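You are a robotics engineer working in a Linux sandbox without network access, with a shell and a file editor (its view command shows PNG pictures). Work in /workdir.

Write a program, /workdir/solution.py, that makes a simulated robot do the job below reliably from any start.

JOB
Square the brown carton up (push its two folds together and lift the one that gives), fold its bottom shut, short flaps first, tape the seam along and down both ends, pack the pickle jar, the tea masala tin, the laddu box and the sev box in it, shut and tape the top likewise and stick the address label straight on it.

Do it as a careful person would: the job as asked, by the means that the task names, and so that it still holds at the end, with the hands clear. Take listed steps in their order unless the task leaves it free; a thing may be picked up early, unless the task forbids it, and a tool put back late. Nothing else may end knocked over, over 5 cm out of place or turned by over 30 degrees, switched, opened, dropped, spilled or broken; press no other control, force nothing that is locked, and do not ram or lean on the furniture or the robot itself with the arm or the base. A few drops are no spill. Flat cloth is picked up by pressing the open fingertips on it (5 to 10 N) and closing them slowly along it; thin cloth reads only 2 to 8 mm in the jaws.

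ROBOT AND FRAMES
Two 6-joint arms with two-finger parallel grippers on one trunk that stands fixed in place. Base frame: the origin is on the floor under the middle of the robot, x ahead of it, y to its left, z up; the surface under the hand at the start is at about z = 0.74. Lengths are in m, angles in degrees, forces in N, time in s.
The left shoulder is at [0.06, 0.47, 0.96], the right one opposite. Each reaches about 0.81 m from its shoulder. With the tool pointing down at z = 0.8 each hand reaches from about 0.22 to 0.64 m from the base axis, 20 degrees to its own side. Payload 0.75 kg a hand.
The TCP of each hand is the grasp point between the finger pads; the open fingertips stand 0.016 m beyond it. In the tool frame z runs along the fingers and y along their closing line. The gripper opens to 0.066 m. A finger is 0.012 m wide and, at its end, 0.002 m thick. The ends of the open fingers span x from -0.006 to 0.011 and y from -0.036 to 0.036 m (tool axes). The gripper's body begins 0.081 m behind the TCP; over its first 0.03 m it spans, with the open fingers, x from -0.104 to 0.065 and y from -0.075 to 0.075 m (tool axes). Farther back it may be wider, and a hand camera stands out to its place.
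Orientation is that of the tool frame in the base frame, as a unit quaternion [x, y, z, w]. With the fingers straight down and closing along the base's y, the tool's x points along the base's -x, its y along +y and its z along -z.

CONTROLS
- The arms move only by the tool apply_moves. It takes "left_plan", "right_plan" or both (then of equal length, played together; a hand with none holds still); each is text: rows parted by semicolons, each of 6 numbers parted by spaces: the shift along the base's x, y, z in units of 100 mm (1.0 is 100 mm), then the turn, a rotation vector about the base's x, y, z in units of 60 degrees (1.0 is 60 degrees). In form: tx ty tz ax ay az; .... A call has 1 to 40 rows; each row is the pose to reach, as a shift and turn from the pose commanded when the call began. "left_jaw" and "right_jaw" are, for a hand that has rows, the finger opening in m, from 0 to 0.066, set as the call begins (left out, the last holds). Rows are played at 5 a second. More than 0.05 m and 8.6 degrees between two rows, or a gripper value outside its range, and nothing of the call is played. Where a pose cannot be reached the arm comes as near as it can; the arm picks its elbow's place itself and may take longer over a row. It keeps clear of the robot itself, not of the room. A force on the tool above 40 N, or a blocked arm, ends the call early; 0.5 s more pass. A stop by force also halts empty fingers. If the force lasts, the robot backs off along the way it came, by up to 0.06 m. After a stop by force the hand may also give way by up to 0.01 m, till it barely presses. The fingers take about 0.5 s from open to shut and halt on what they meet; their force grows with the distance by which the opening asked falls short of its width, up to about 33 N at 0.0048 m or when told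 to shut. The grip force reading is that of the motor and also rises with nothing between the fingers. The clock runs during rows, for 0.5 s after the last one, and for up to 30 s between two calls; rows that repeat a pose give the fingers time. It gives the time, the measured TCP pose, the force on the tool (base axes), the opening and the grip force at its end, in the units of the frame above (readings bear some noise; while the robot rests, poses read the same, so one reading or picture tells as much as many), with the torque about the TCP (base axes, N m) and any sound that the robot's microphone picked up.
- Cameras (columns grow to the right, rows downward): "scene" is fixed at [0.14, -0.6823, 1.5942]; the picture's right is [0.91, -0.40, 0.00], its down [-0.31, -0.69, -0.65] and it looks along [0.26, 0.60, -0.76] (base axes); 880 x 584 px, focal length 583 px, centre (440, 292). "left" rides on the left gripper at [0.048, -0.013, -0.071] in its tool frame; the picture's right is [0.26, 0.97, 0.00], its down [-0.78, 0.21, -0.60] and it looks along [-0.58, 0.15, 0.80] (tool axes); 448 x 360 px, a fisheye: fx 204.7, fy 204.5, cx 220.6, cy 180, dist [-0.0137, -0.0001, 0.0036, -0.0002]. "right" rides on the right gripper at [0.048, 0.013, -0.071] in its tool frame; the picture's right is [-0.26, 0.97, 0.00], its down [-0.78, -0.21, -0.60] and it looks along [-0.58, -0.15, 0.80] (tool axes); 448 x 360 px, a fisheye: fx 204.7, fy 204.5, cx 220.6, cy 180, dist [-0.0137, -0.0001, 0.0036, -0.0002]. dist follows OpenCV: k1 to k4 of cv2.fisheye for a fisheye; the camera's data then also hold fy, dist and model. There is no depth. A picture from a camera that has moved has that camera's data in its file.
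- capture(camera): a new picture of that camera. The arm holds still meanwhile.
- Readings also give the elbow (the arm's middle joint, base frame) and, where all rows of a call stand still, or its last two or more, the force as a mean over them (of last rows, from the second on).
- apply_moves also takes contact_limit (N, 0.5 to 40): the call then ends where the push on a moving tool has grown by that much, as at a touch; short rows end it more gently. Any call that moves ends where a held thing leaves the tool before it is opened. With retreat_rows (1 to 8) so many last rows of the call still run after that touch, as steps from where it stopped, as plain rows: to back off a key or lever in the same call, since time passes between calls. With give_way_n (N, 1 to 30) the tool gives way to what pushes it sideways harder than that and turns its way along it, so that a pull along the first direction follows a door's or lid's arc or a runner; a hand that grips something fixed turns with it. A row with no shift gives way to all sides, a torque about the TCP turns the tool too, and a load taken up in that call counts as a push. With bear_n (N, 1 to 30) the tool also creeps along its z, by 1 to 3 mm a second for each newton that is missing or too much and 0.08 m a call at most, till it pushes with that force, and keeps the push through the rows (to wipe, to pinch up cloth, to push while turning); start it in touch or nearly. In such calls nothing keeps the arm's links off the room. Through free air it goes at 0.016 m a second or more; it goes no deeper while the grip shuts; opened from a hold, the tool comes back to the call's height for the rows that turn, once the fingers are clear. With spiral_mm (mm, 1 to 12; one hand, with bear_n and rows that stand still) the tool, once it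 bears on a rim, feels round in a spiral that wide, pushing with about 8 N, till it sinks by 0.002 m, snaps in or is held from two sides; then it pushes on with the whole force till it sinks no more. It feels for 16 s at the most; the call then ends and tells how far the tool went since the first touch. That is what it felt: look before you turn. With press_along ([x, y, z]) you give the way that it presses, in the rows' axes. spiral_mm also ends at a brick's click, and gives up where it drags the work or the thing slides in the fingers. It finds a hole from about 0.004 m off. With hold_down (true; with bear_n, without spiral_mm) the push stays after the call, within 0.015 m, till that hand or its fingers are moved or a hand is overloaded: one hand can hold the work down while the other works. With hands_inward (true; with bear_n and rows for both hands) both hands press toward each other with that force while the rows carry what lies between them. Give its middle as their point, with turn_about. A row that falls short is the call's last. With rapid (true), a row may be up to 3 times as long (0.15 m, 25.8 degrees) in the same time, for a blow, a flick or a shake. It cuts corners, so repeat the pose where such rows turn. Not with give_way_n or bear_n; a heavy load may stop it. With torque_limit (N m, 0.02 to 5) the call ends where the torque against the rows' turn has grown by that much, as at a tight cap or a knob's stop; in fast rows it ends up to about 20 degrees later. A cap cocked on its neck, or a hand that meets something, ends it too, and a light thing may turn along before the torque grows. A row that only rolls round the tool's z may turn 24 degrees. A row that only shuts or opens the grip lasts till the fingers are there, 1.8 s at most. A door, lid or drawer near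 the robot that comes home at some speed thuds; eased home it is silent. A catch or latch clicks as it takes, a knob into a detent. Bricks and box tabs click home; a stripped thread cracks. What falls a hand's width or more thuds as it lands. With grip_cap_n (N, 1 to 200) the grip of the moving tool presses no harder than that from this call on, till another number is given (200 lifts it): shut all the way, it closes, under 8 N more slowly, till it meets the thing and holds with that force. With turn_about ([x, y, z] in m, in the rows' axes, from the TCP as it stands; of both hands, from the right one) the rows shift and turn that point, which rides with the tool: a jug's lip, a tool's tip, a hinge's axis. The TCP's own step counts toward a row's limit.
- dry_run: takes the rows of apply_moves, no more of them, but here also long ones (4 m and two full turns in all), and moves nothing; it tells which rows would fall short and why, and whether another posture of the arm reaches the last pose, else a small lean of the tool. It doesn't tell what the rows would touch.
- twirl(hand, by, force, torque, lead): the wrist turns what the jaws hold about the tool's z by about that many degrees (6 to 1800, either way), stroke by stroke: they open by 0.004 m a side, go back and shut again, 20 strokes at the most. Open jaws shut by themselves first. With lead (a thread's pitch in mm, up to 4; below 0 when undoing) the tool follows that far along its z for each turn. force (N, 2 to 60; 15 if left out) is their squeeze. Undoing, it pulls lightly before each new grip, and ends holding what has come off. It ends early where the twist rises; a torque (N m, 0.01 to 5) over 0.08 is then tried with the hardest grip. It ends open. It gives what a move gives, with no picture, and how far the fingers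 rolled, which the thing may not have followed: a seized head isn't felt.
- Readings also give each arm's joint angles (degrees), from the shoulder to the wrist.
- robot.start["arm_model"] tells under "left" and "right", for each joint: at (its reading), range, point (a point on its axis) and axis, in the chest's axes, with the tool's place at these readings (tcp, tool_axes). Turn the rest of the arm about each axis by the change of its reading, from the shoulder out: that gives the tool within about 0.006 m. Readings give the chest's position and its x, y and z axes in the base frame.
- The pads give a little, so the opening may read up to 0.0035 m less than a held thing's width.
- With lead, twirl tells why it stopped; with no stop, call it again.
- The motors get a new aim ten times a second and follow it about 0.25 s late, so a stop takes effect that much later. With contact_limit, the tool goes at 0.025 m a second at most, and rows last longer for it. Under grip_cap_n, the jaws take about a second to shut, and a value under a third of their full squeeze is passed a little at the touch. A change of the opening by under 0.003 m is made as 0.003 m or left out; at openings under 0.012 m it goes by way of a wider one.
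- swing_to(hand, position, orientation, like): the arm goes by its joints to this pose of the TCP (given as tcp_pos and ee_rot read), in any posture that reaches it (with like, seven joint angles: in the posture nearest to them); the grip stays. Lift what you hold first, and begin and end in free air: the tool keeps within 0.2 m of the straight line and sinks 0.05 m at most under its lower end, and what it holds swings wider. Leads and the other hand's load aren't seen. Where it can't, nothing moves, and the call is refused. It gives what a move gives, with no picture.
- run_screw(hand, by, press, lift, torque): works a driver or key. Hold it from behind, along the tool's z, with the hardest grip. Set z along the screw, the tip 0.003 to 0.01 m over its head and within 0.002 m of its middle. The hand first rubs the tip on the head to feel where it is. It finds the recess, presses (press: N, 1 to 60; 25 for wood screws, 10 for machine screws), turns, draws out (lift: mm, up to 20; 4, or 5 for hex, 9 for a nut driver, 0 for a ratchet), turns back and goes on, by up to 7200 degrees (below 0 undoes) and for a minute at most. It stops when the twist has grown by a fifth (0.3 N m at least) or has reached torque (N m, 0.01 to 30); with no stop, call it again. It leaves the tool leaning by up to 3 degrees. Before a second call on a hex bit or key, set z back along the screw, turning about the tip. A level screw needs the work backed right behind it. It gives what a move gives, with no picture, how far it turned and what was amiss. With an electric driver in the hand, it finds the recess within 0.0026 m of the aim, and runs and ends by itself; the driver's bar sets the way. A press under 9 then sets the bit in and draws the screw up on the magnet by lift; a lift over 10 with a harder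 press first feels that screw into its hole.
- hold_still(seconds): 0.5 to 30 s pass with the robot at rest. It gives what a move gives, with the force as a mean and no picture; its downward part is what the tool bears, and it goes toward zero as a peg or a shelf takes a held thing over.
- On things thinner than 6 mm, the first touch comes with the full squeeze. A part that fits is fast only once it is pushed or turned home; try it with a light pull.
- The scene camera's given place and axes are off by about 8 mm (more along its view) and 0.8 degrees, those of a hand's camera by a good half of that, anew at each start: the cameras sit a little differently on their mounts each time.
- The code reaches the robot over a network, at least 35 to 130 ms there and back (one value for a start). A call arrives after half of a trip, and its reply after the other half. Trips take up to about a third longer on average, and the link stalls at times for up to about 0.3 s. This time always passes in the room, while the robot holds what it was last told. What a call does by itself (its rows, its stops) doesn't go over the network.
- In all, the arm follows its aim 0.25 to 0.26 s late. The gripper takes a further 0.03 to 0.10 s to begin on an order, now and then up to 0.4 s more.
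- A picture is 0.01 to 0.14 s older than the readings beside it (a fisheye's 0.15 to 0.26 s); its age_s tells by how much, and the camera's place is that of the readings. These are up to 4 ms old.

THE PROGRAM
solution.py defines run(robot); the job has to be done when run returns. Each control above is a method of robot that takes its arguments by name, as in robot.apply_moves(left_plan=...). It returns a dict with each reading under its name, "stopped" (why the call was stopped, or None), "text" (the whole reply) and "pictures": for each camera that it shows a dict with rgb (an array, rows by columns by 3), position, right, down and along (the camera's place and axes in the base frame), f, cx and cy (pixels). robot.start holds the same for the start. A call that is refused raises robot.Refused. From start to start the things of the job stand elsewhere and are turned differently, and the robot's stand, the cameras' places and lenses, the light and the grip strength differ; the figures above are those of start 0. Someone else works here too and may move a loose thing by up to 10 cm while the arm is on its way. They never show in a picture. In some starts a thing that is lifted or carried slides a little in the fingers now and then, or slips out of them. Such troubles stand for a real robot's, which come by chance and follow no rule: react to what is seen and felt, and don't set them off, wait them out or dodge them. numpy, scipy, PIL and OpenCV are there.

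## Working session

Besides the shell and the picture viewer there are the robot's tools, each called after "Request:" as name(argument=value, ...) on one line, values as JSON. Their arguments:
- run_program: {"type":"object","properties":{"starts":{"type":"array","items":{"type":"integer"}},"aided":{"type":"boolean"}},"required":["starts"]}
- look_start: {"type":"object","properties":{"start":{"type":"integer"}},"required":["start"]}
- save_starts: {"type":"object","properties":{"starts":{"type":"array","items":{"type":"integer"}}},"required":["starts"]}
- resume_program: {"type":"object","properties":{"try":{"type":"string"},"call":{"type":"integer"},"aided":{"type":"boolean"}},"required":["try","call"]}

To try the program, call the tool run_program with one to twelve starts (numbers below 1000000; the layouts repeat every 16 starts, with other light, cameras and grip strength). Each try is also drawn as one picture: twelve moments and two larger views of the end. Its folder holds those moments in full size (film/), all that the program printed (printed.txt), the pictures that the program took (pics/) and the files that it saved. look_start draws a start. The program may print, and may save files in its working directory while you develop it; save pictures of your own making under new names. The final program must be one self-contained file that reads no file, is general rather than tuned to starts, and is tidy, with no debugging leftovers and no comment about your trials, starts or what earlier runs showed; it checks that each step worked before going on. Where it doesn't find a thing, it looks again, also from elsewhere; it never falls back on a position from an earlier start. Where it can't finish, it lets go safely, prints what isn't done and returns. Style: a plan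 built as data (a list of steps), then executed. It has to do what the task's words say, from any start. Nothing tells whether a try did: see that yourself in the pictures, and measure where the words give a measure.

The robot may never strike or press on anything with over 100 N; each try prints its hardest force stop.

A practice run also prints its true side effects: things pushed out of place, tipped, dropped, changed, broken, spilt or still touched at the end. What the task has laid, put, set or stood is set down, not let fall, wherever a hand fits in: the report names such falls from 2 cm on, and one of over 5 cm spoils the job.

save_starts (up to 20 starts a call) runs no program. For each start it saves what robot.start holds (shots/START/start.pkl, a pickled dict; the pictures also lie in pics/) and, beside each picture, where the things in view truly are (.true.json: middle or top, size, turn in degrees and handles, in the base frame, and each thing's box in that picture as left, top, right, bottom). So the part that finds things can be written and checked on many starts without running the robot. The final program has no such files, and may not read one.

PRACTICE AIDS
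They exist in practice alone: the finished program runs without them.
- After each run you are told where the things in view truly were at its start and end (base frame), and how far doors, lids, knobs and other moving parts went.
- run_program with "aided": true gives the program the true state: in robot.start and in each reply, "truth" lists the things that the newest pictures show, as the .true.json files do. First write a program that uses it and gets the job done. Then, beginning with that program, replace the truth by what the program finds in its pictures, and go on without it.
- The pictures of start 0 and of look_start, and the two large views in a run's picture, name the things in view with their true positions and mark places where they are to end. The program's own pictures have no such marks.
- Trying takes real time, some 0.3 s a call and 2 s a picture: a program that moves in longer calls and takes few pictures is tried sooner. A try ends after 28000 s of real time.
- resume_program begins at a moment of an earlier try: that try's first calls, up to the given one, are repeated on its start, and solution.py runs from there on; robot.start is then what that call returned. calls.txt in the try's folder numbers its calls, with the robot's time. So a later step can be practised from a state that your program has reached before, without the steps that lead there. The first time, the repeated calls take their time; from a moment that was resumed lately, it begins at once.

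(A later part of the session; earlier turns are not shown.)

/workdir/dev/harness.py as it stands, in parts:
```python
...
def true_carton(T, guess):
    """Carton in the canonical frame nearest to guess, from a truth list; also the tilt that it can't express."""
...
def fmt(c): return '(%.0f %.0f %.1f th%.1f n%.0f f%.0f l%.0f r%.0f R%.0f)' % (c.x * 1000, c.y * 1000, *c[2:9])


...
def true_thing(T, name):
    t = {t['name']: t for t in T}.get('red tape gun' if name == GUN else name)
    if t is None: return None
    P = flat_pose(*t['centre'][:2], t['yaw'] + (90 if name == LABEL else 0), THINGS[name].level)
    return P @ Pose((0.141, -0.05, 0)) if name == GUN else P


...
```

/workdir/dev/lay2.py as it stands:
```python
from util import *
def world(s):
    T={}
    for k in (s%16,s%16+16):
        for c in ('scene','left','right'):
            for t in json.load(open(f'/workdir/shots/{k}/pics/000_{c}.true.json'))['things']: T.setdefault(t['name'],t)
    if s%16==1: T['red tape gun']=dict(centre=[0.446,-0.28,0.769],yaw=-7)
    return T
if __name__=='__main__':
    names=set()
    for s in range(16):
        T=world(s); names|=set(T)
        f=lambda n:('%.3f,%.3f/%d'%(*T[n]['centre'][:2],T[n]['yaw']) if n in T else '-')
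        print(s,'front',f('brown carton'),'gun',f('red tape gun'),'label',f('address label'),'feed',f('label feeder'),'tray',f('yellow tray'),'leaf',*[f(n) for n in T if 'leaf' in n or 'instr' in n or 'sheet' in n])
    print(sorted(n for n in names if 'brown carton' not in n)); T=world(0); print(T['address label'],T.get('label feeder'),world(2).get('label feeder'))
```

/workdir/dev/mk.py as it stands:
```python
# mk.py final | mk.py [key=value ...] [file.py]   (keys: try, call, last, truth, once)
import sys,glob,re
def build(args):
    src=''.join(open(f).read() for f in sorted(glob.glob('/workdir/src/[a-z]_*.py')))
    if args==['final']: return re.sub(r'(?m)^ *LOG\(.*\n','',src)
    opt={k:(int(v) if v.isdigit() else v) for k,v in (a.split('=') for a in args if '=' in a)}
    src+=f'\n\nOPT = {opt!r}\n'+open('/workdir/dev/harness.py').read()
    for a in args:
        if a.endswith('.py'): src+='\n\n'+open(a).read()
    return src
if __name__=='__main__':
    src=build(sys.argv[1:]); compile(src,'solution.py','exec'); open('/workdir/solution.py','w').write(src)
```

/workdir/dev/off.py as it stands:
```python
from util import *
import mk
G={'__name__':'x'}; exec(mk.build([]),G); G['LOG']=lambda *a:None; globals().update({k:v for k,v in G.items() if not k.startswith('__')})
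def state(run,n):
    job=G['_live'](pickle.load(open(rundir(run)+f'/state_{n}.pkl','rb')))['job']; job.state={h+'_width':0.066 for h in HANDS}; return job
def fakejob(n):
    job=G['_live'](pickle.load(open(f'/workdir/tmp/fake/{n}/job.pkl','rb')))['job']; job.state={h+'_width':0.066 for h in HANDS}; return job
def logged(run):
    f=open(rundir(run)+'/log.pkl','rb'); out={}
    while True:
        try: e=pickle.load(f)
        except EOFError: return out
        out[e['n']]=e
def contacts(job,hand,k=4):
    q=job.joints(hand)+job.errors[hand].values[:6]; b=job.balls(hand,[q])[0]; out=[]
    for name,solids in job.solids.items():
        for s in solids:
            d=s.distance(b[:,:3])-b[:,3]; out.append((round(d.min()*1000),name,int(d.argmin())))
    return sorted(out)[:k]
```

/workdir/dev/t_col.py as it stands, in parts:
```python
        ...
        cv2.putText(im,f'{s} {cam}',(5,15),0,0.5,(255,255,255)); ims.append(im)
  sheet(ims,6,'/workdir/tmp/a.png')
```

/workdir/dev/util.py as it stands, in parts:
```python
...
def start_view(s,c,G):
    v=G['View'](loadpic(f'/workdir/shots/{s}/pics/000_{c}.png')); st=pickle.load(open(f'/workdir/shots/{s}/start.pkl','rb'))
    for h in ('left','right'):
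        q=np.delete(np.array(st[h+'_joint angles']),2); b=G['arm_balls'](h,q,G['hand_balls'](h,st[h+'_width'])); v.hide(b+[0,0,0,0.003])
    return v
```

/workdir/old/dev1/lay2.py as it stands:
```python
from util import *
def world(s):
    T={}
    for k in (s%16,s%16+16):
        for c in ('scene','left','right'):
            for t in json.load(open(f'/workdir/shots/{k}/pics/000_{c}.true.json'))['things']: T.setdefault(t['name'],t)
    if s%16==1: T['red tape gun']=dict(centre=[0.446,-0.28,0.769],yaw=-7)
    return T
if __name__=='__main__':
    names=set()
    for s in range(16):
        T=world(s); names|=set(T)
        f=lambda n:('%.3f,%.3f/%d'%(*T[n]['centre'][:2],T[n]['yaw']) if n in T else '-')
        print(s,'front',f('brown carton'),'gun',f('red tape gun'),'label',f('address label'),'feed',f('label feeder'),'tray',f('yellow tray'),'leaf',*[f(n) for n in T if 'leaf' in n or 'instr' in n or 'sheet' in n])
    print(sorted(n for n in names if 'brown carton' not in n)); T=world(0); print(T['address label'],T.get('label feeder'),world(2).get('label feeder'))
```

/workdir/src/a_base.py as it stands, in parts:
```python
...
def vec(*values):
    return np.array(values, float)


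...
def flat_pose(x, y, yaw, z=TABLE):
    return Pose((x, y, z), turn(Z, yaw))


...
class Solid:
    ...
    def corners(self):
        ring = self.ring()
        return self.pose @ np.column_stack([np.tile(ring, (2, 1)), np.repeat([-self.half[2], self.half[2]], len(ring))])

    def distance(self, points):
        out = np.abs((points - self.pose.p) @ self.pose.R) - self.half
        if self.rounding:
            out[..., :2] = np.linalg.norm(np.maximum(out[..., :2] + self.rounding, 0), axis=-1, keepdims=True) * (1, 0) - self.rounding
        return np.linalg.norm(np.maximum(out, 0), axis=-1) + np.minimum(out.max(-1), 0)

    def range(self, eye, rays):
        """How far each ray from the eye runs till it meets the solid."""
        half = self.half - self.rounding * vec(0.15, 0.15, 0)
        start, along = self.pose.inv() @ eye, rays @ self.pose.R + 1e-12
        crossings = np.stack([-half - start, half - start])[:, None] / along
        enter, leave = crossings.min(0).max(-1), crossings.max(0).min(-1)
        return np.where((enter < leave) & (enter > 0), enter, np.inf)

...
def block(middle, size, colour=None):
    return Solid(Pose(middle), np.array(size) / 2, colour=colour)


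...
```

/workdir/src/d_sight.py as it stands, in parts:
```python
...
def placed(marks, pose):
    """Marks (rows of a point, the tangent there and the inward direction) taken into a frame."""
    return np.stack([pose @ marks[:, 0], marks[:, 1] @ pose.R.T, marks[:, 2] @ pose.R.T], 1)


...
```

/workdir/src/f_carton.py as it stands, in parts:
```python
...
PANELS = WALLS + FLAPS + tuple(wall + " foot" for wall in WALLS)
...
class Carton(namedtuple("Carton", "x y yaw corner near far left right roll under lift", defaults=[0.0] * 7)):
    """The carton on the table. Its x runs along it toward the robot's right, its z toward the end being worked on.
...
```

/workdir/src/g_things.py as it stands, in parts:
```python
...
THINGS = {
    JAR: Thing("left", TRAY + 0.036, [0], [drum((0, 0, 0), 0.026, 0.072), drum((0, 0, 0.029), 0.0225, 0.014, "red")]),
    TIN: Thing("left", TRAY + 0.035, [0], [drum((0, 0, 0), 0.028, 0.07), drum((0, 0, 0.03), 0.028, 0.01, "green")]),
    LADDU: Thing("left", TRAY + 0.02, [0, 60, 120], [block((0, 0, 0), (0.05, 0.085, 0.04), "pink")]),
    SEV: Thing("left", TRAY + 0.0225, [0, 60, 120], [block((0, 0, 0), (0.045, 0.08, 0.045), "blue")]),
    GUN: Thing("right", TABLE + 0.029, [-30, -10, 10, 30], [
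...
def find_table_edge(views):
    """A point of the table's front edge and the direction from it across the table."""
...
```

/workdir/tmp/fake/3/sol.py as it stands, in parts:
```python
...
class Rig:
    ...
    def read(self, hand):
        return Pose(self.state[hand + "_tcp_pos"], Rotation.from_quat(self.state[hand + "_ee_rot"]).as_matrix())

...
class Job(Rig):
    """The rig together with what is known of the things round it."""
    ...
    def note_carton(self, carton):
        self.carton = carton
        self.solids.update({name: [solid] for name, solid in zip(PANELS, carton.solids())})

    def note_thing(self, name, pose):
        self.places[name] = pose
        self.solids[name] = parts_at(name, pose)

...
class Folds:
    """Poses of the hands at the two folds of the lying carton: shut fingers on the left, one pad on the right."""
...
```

```bash
cd /workdir/dev && cat fake.py allfake.sh; cat ../src/f_carton.py ../src/g_things.py
```

```text
# fake.py LAYOUT [last]: runs the plan against an ideal kinematic robot, perception = expectation
import sys,os,pickle,numpy as np
from scipy.spatial.transform import Rotation
sys.path.insert(0,'/workdir/dev')
from mk import build
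from lay2 import world
def fake(n,last=99):
    os.makedirs(f'/workdir/tmp/fake/{n}',exist_ok=True); os.chdir(f'/workdir/tmp/fake/{n}')
    T=world(n)
    if 'red tape gun' not in T: T['red tape gun']=dict(centre=[0.46,T['address label']['centre'][1]+0.17,0.769],yaw=-2)
    if 'address label' not in T: T['address label']=dict(centre=[0.39,T['red tape gun']['centre'][1]-0.17,0.815],yaw=-95)
    for k,t in T.items(): t['name']=k
    def before(job,index):
        g['JOB']=job
        if index==0:
            c,_=g['true_carton'](list(T.values()),g['Carton'](0,0,0,2)); job.note_carton(c)
            from util import start_view
            job.edge=g['find_table_edge']([start_view(n,'scene',g)]); g['LOG']('flat',g['fmt'](c),'edge',job.edge.p,g['heading'](job.edge.R[:,0])); job.park('left','right'); return True
        f.grip={'pack':0.045,'tape':0.022}.get(g['PLAN'][index][0][:4],0.0026)
        if index>last: return True
    g={'__name__':'sol','FAKE':dict(world=list(T.values()),before=before)}
    src=build([]).replace('if not -0.007 < slack < 0.011 or','if 0 and').replace('job.look(folds.carton(88), folds','job.look(folds.carton(80), folds')
    open('sol.py','w').write(src); exec(compile(src,'sol.py','exec'),g)
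    class Fake:
        class Refused(Exception): pass
        def __init__(s):
            s.start=pickle.load(open(f'/workdir/shots/{n}/start.pkl','rb')); s.pics=s.start['pictures']
            s.st={k:v for k,v in s.start.items() if k!='pictures'}; s.st['stopped']=None; s.st['text']=''; s.grip=0
        def apply_moves(s,**k):
            for h in ('left','right'):
                if h+'_jaw' in k: s.st[h+'_width']=k[h+'_jaw'] or (s.grip if h=='right' or s.grip!=0.022 else 0)
                if h+'_plan' not in k: continue
                rows=np.array([r.split() for r in k[h+'_plan'].split(';')],float)/np.repeat([10,3/np.pi],3)
                P=getattr(s,h,g['Pose'](s.st[h+'_tcp_pos'],Rotation.from_quat(s.st[h+'_ee_rot']).as_matrix()))
                Q=P.nudged(rows[-1]); setattr(s,h,Q); q=g['joints_for'](h,Q)[0]
                q=q-sys._getframe(2).f_locals['rows'][-1][h][2]; Q=g['chain'](h,q)[2]
                s.st[h+'_tcp_pos']=list(Q.p); s.st[h+'_ee_rot']=list(Rotation.from_matrix(Q.R).as_quat()); s.st[h+'_joint angles']=list(np.insert(q,2,0))
            s.st['time_s']+=len(rows)/5+0.5
            return dict(s.st)
        def capture(s,camera): return dict(pictures={camera:s.pics[camera]})
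        def hold_still(s,seconds): s.st['time_s']+=seconds; return dict(s.st)
    f=Fake(); g['run'](f); return g
if __name__=='__main__': fake(*map(int,sys.argv[1:]))
cd /workdir/dev
echo ${1:-0 1 2 3 4 5 6 7 8 9 10 11 12 13 14 15} | tr ' ' '\n' | OMP_NUM_THREADS=1 xargs -P2 -I{} python3 fake.py {}
for n in ${1:-0 1 2 3 4 5 6 7 8 9 10 11 12 13 14 15}; do echo "--- $n"; grep -B1 -A1 '!!' ../tmp/fake/$n/log.txt | grep -v " mv"| cut -c1-200; grep END ../tmp/fake/$n/log.txt; done


# ---------------------------------------------------------------- the erected carton

WALLS = ("near", "far", "left", "right")
FLAPS = tuple(wall + " flap" for wall in WALLS)
PANELS = WALLS + FLAPS + tuple(wall + " foot" for wall in WALLS)
HINGES = vec(0.048, 0.048, 0.044, 0.044)
PANEL_HALVES = np.array([(span / 2 + BOARD / 2, BOARD / 2, hinge) for span, hinge in zip((LENGTH, LENGTH, WIDTH, WIDTH), HINGES)]
                        + [(span / 2 - 0.003, BOARD / 2, FLAP / 2) for span in (LENGTH, LENGTH, WIDTH, WIDTH)] * 2)


class Carton(namedtuple("Carton", "x y yaw corner near far left right roll under lift", defaults=[0.0] * 7)):
    """The carton on the table. Its x runs along it toward the robot's right, its z toward the end being worked on.

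    corner is the angle between two walls (90: square); near, far, left and right are the angles of the flaps at the
    working end and under is that of the other four (90: shut). With a roll of 0 it stands, working end up; with
    one of 90 it lies, that end toward the robot."""

    def but(self, **changes):
        return self._replace(**changes)

    def toward(self, end, share):
        return Carton(*(np.array(self) + share * (np.array(end) - np.array(self))))

    def shut(self):
        return Carton(*self[:3], *[90.0] * 5, *self[8:])

    @property
    def is_shut(self):
        return self == self.shut()

    def flipped(self):
        """The same lying carton, reckoned from its other end."""
        return Carton(self.x, self.y, self.yaw, 180 - self.corner, *[self.under] * 4, self.roll + 180, 90.0)

    @cached_property
    def _panels(self):
        """The middles and axes of walls and flaps in the carton's frame; y points out of a panel's outer face."""
        c, s = cos_sin(self.corner)
        out = np.array([-Y, Y, (-s, c, 0), (s, -c, 0)])
        along = out[:, [1, 0, 2]] * (1, -1, 0)
        walls = np.array([(-c * WIDTH, -s * WIDTH, 0), (c * WIDTH, s * WIDTH, 0), -X * LENGTH, X * LENGTH]) / 2 + out * BOARD / 2
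        middles, axes = [walls], [np.stack([along, out, np.tile(Z, (4, 1))], 2)]
        for end, angles in ((Z, self[4:8]), (-Z, [self.under] * 4)):
            c, s = cos_sin(np.array(angles)[:, None])
            middles.append(walls + HINGES[:, None] * end + FLAP / 2 * (end * c - out * s))
            axes.append(np.stack([along * end[2], out * c + end * s, end * c - out * s], 2))
        return np.concatenate(middles), np.concatenate(axes)

    @cached_property
    def pose(self):
        R = turn(Z, self.yaw) @ turn(X, self.roll)
        middles, axes = self._panels
        lowest = (middles @ R[2] - (np.abs(R[2] @ axes) * PANEL_HALVES).sum(1)).min()
        return Pose((self.x, self.y, TABLE + self.lift - lowest), R)

    @property
    def top(self):
        """The frame in the middle of the working end, on the level of the long flaps' hinges."""
        return self.pose.ahead(HINGES[0])

    def panel(self, name):
        return self.pose @ Pose(*(part[PANELS.index(name)] for part in self._panels))

    def flap(self, wall, angle=None):
        """The frame on the hinge of a flap of the working end, z toward its free edge."""
        return (self if angle is None else self.but(**{wall: angle})).panel(wall + " flap").ahead(-FLAP / 2)

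    def solids(self):
        middles, axes = self._panels
        return [Solid(Pose(p, R), half, colour="card") for p, R, half in zip(self.pose @ middles, self.pose.R @ axes, PANEL_HALVES)]

    def points(self):
        """Points spread over all its panels."""
        grid = np.array(list(product(np.linspace(-1, 1, 7), [0], np.linspace(-1, 1, 4))))
        return np.concatenate([solid.pose @ (grid * solid.half) for solid in self.solids()])


def roam(views, carton):
    """The carton, shifted and turned to where it accounts for most of the pictures."""
    shifts = np.arange(-0.12, 0.121, 0.03)
    places = np.array(carton[:3]) + list(product(shifts, shifts, range(-45, 46, 15)))
    return max((Carton(*place, *carton[3:]) for place in places), key=lambda each: overlap(views, each.solids()))


def track_carton(views, guesses, rigid=False):
    """The carton as the pictures show it, starting from the likeliest of the guesses, and how well it fits."""
    steps = vec(0.02, 0.02, 8, 8, 20, 20, 20, 20)

    def varied(carton, values):
        return Carton(*values, *carton[len(values):])

    def search(guess):
        def score(values):
            carton = varied(guess, values)
            strain = np.abs((np.array(carton[:8]) - guess[:8]) / steps) @ (0, 0, 0, 4, 4, 4, 4, 4)
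            return overlap(views, carton.solids()) - strain - 50 * max(max(carton[4:8]) - 92, 0)
        free = 3 if rigid or guess.is_shut else 4 if guess.roll else 8
        values, best = climb(score, np.r_[climb(score, guess[:3], steps[:3])[0], guess[3:free]], steps[:free])
        return best, free, varied(guess, values)
    _, free, rough = max(search(guess) for guess in guesses)
    values, quality = fit_edges(views, lambda values: varied(rough, values).solids(), rough[:free], steps[:free] / 3)
    return varied(rough, values), quality


# ---------------------------------------------------------------- the other things

JAR, TIN, LADDU, SEV = GOODS = ("pickle jar", "tea masala tin", "laddu box", "sev box")
GUN, LABEL = "tape gun", "address label"
TRAY = TABLE + 0.004
LABEL_SIZE = vec(0.114, 0.076, 0.0006)

# The hand that looks after a thing, the height of its frame at rest, the turns it may have and its parts from the bottom up.
Thing = namedtuple("Thing", "hand level yaws parts")
THINGS = {
    JAR: Thing("left", TRAY + 0.036, [0], [drum((0, 0, 0), 0.026, 0.072), drum((0, 0, 0.029), 0.0225, 0.014, "red")]),
    TIN: Thing("left", TRAY + 0.035, [0], [drum((0, 0, 0), 0.028, 0.07), drum((0, 0, 0.03), 0.028, 0.01, "green")]),
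    LADDU: Thing("left", TRAY + 0.02, [0, 60, 120], [block((0, 0, 0), (0.05, 0.085, 0.04), "pink")]),
    SEV: Thing("left", TRAY + 0.0225, [0, 60, 120], [block((0, 0, 0), (0.045, 0.08, 0.045), "blue")]),
    GUN: Thing("right", TABLE + 0.029, [-30, -10, 10, 30], [
        block((-0.02, 0.008, 0), (0.066, 0.042, 0.052)), block((-0.11, 0.04, -0.027), (0.16, 0.06, 0.004)),
        Solid(Pose((-0.235, 0.034, -0.001), turn(Y, 90)), (0.014, 0.011, 0.065), 0.006, "red"),
        drum((-0.11, 0.0605, 0), 0.052, 0.048, "orange"), drum((-0.11, 0.0605, 0.0235), 0.0365, 0.002, "red")]),
    LABEL: Thing("right", TABLE + 0.075, [-30, -10, 10, 30], [
        block((-0.03, 0, -0.004), (0.008, 0.1, 0.006)), block((0.0275, 0, -0.038), (0.107, 0.117, 0.074), "slate"),
        block((0, 0, 0), LABEL_SIZE, "white")]),
}
ZONES = {"left": ((0.46, 0.33), (0.2, 0.26)), "right": ((0.48, -0.38), (0.26, 0.26))}


def parts_at(name, pose):
    return [part.placed(pose) for part in THINGS[name].parts]


def find_thing(views, name, near=None, reach=0.12):
    """Where a thing rests, within reach of a pose or anywhere on its side of the table, and how well it fits there."""
    thing = THINGS[name]

    def score(values):
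        return overlap(views, parts_at(name, flat_pose(*values, thing.level)))
    middle, half = (near.p, (reach, reach)) if near else ZONES[thing.hand]
    grid = product(*(middle[i] + np.arange(-half[i], half[i] + 0.001, 0.02) for i in (0, 1)),
                   thing.yaws if reach else [heading(near.R[:, 0])])
    rough = max((climb(score, start, (0.015, 0.015, 15)) for start in sorted(grid, key=score)[-4:]), key=lambda c: c[1])[0]
    values, quality = fit_edges(views, lambda values: parts_at(name, flat_pose(*values)), (*rough, thing.level),
                                vec(0.01, 0.01, 10, 0.003))
    return flat_pose(*values[:3], np.clip(values[3], thing.level - 0.007, thing.level + 0.005)), quality


def find_held(view, name, expected, pivot, spread):
    """The pose of a thing in the hand, given how far it may have shifted in its own axes and turned about a point of it."""
    def pose(values):
        return expected @ Pose(pivot).nudged(values) @ Pose(-pivot)
    rough = climb(lambda values: overlap([view], parts_at(name, pose(values))) - 3 * np.sum((values / spread) ** 2),
                  np.zeros(6), spread)[0]
    values, quality = fit_edges([view], lambda values: parts_at(name, pose(values)), rough, spread)
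    return pose(values), quality


def find_table_edge(views):
    """A point of the table's front edge and the direction from it across the table."""
    edge = []
    for view in views:
        table, points = from_above(view, view.colours["table"] * (1 - view.hidden), TABLE, (0.29, 0.0), (0.13, 0.4), 0.004)
        seen = from_above(view, 1.0 - view.hidden, TABLE, (0.29, 0.0), (0.13, 0.4), 0.004)[0] > 0.99
        for column, shown, line in zip(table.T > 0.5, seen.T, points.swapaxes(0, 1)):
            first = int(np.argmax(np.convolve(column, np.ones(5), "valid") == 5))
            if first > 3 and shown[first - 4:first].all():
                edge.append(line[first])
    if len(edge) < 20:
        return None
    edge = np.array(edge)
    lines = [Pose(point, turn(Z, yaw)) for point in edge[::4] for yaw in np.arange(-20, 20.1, 2)]
    return max(lines, key=lambda line: (np.abs((edge - line.p) @ line.R[:, 0]) < 0.005).sum())
```

```bash
cd /workdir/dev && cat > t_lay.py <<'EOF'
from off import *
from lay2 import world
from util import start_view
def layout(n):
    T=world(n)
    if 'red tape gun' not in T: T['red tape gun']=dict(centre=[0.46,T['address label']['centre'][1]+0.17,0.769],yaw=-2)
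    if 'address label' not in T: T['address label']=dict(centre=[0.39,T['red tape gun']['centre'][1]-0.17,0.815],yaw=-95)
    for k,t in T.items(): t['name']=k
    job=Job(type('R',(),dict(start=pickle.load(open(f'/workdir/shots/{n}/start.pkl','rb')))))
    c,_=true_carton(list(T.values()),Carton(0,0,0,2)); job.note_carton(c)
    job.edge=find_table_edge([start_view(n,'scene',G)])
    for name in THINGS: job.note_thing(name,true_thing(list(T.values()),name))
    return job,T
def draw(job,T=None,S=500,extra=()):
    im=np.full((int(.55*S),int(1.0*S),3),255,np.uint8)
    def px(p): p=np.asarray(p); return np.stack([(0.47-p[...,1])*S,(0.72-p[...,0])*S],-1).round().astype(np.int32)
    if T:
        for k,t in T.items():
            if 'tray' in k:
                s=block((0,0,0),t['size']).placed(flat_pose(*t['centre'][:2],t['yaw'])); cv2.polylines(im,[cv2.convexHull(px(s.corners()))],True,(150,150,150))
    for name,solids in job.solids.items():
        if name in('table','leaflet'): continue
        for s in solids: cv2.polylines(im,[cv2.convexHull(px(s.corners()))],True,(160,100,0) if name in PANELS else (0,0,200))
    for s in extra: cv2.polylines(im,[cv2.convexHull(px(s.corners()))],True,(0,200,0))
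    cv2.line(im,*[tuple(map(int,px(job.edge@(Y*k)))) for k in (-.6,.6)],(0,0,0))
    return im
if __name__=='__main__':
    ims=[]
    for n in range(16):
        job,T=layout(n); im=draw(job,T); cv2.putText(im,str(n),(5,20),0,.7,(0,0,0),2); ims.append(im)
        f=Folds(job.carton).frame
        def gap(u): return [min((s.distance(f@vec(u,v,0.01)),name) for name in THINGS for s in job.solids[name])[0] for v in (-.03,0,.03)]
        tray=[t for k,t in T.items() if 'tray' in k][0]; s=block((0,0,0),tray['size']).placed(flat_pose(*tray['centre'][:2],tray['yaw']))
        print(n,fmt(job.carton)[:16],'left',np.round(gap(0),3),'tray',np.round([s.distance(f@vec(0,v,0.003)) for v in (-.118,0,.118)],3),np.round(tray['size'],3),'right',np.round(gap(.35),3))
    cv2.imwrite('/workdir/tmp/a.png',np.vstack([np.hstack(ims[i:i+4]) for i in range(0,16,4)])[...,::-1])
EOF
python3 t_lay.py
```

```text
0 (480 -90 -79.1 t left [0.171 0.164 0.163] tray [0.179 0.135 0.135] [0.2   0.22  0.012] right [0.008 0.003 0.013]
1 (425 -20 -91.0 t left [0.149 0.139 0.136] tray [0.174 0.103 0.133] [0.2   0.22  0.012] right [0.061 0.044 0.03 ]
2 (426 91 -62.0 th left [0.135 0.113 0.096] tray [0.159 0.074 0.041] [0.2   0.22  0.012] right [0.04  0.059 0.082]
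3 (424 -80 -90.0 t left [0.083 0.065 0.058] tray [0.117 0.034 0.084] [0.2   0.22  0.012] right [0.052 0.038 0.019]
4 (380 8 -79.5 th2 left [0.166 0.155 0.149] tray [0.169 0.122 0.117] [0.2   0.22  0.012] right [0.05  0.045 0.028]
5 (410 -33 -86.8 t left [0.11  0.096 0.088] tray [0.127 0.069 0.022] [0.2   0.22  0.012] right [0.05  0.038 0.024]Traceback (most recent call last):
  File "/workdir/dev/t_lay.py", line 33, in <module>
    tray=[t for k,t in T.items() if 'tray' in k][0]; s=block((0,0,0),tray['size']).placed(flat_pose(*tray['centre'][:2],tray['yaw']))
         ~~~~~~~~~~~~~~~~~~~~~~~~~~~~~~~~~~~~~~~^^^
IndexError: list index out of range
```

View /workdir/tmp/a.png

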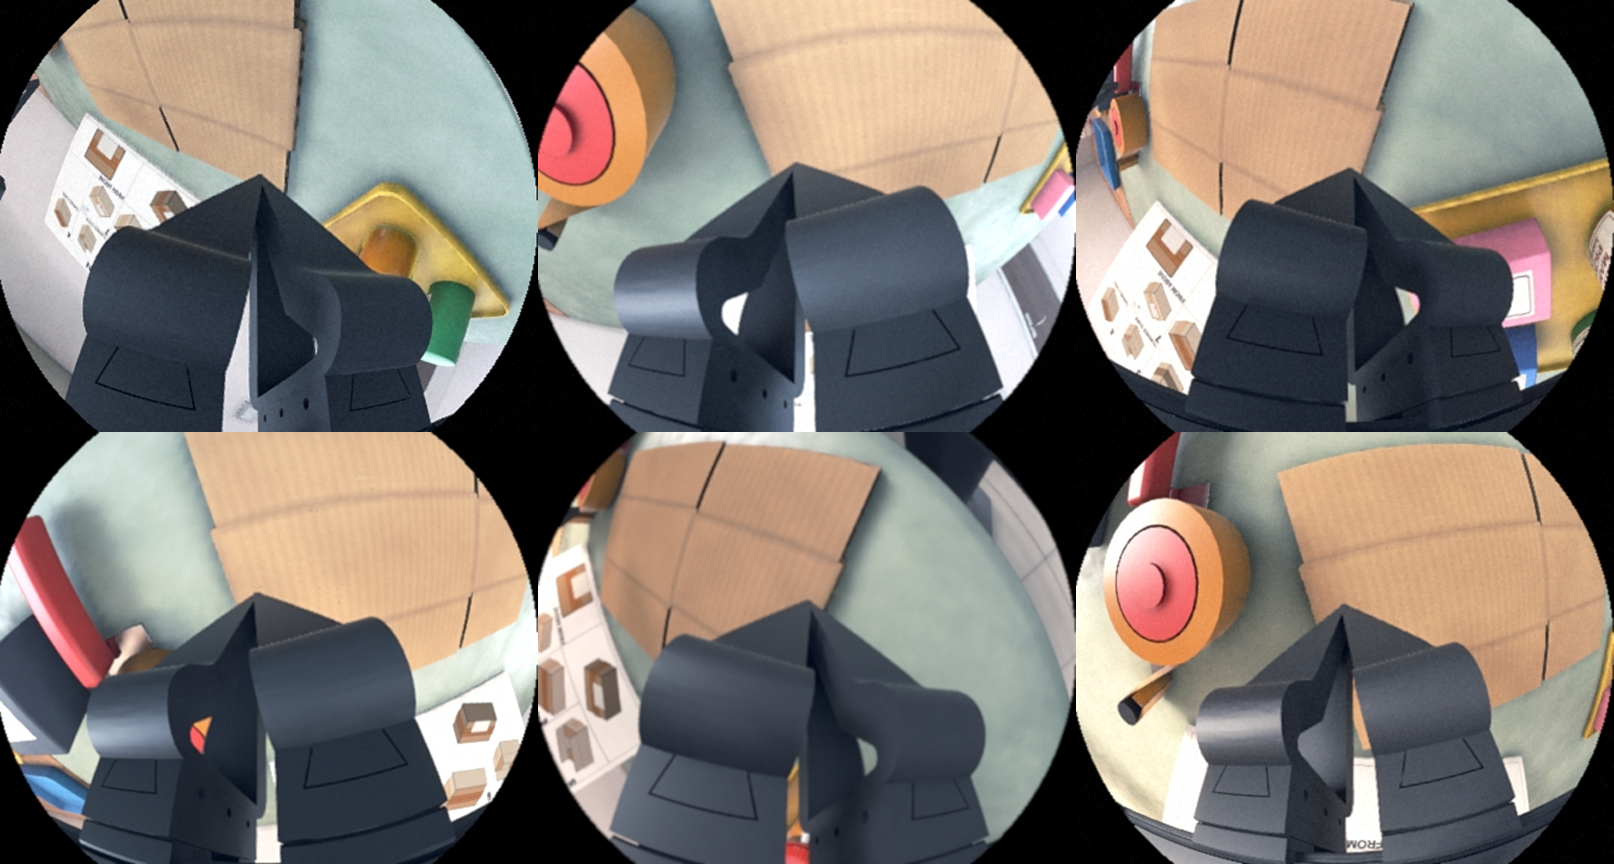

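```bash
cd /workdir/dev && python3 - <<'EOF'
s=open('t_lay.py').read()
s=s.replace("tray=[t for k,t in T.items() if 'tray' in k][0];","tray=([t for k,t in T.items() if 'tray' in k]+[dict(size=[.2,.22,.012],centre=[9,9,0],yaw=0)])[0];").replace("np.round(tray['size'],3),","")
open('t_lay.py','w').write(s)
EOF
python3 t_lay.py
```

```text
0 (480 -90 -79.1 t left [0.171 0.164 0.163] tray [0.179 0.135 0.135] right [0.008 0.003 0.013]
1 (425 -20 -91.0 t left [0.149 0.139 0.136] tray [0.174 0.103 0.133] right [0.061 0.044 0.03 ]
2 (426 91 -62.0 th left [0.135 0.113 0.096] tray [0.159 0.074 0.041] right [0.04  0.059 0.082]
3 (424 -80 -90.0 t left [0.083 0.065 0.058] tray [0.117 0.034 0.084] right [0.052 0.038 0.019]
4 (380 8 -79.5 th2 left [0.166 0.155 0.149] tray [0.169 0.122 0.117] right [0.05  0.045 0.028]
5 (410 -33 -86.8 t left [0.11  0.096 0.088] tray [0.127 0.069 0.022] right [0.05  0.038 0.024]
6 (448 -17 -98.5 t left [0.175 0.162 0.148] tray [12.205 12.136 12.068] right [0.092 0.073 0.057]
7 (419 -29 -95.6 t left [0.14  0.137 0.14 ] tray [0.124 0.106 0.125] right [0.066 0.044 0.028]
8 (425 20 -89.9 th left [0.111 0.106 0.108] tray [0.125 0.056 0.121] right [0.051 0.038 0.019]
9 (406 -15 -64.6 t left [0.176 0.149 0.124] tray [0.218 0.104 0.035] right [0.044 0.05  0.064]
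10 (412 -140 -71.9  left [0.214 0.199 0.184] tray [0.235 0.169 0.105] right [0.025 0.017 0.022]
11 (472 -139 -81.8  left [0.148 0.153 0.162] tray [0.135 0.132 0.176] right [0.008 0.008 0.021]
12 (440 56 -83.5 th left [0.106 0.095 0.083] tray [0.127 0.074 0.023] right [0.022 0.01  0.011]
13 (388 -82 -75.1 t left [0.168 0.145 0.124] tray [0.206 0.099 0.063] right [0.038 0.035 0.042]
14 (435 8 -103.8 th left [0.081 0.083 0.093] tray [0.069 0.044 0.109] right [0.074 0.052 0.035]
15 (415 -77 -89.8 t left [0.134 0.131 0.134] tray [0.125 0.09  0.141] right [0.05  0.028 0.013]
```

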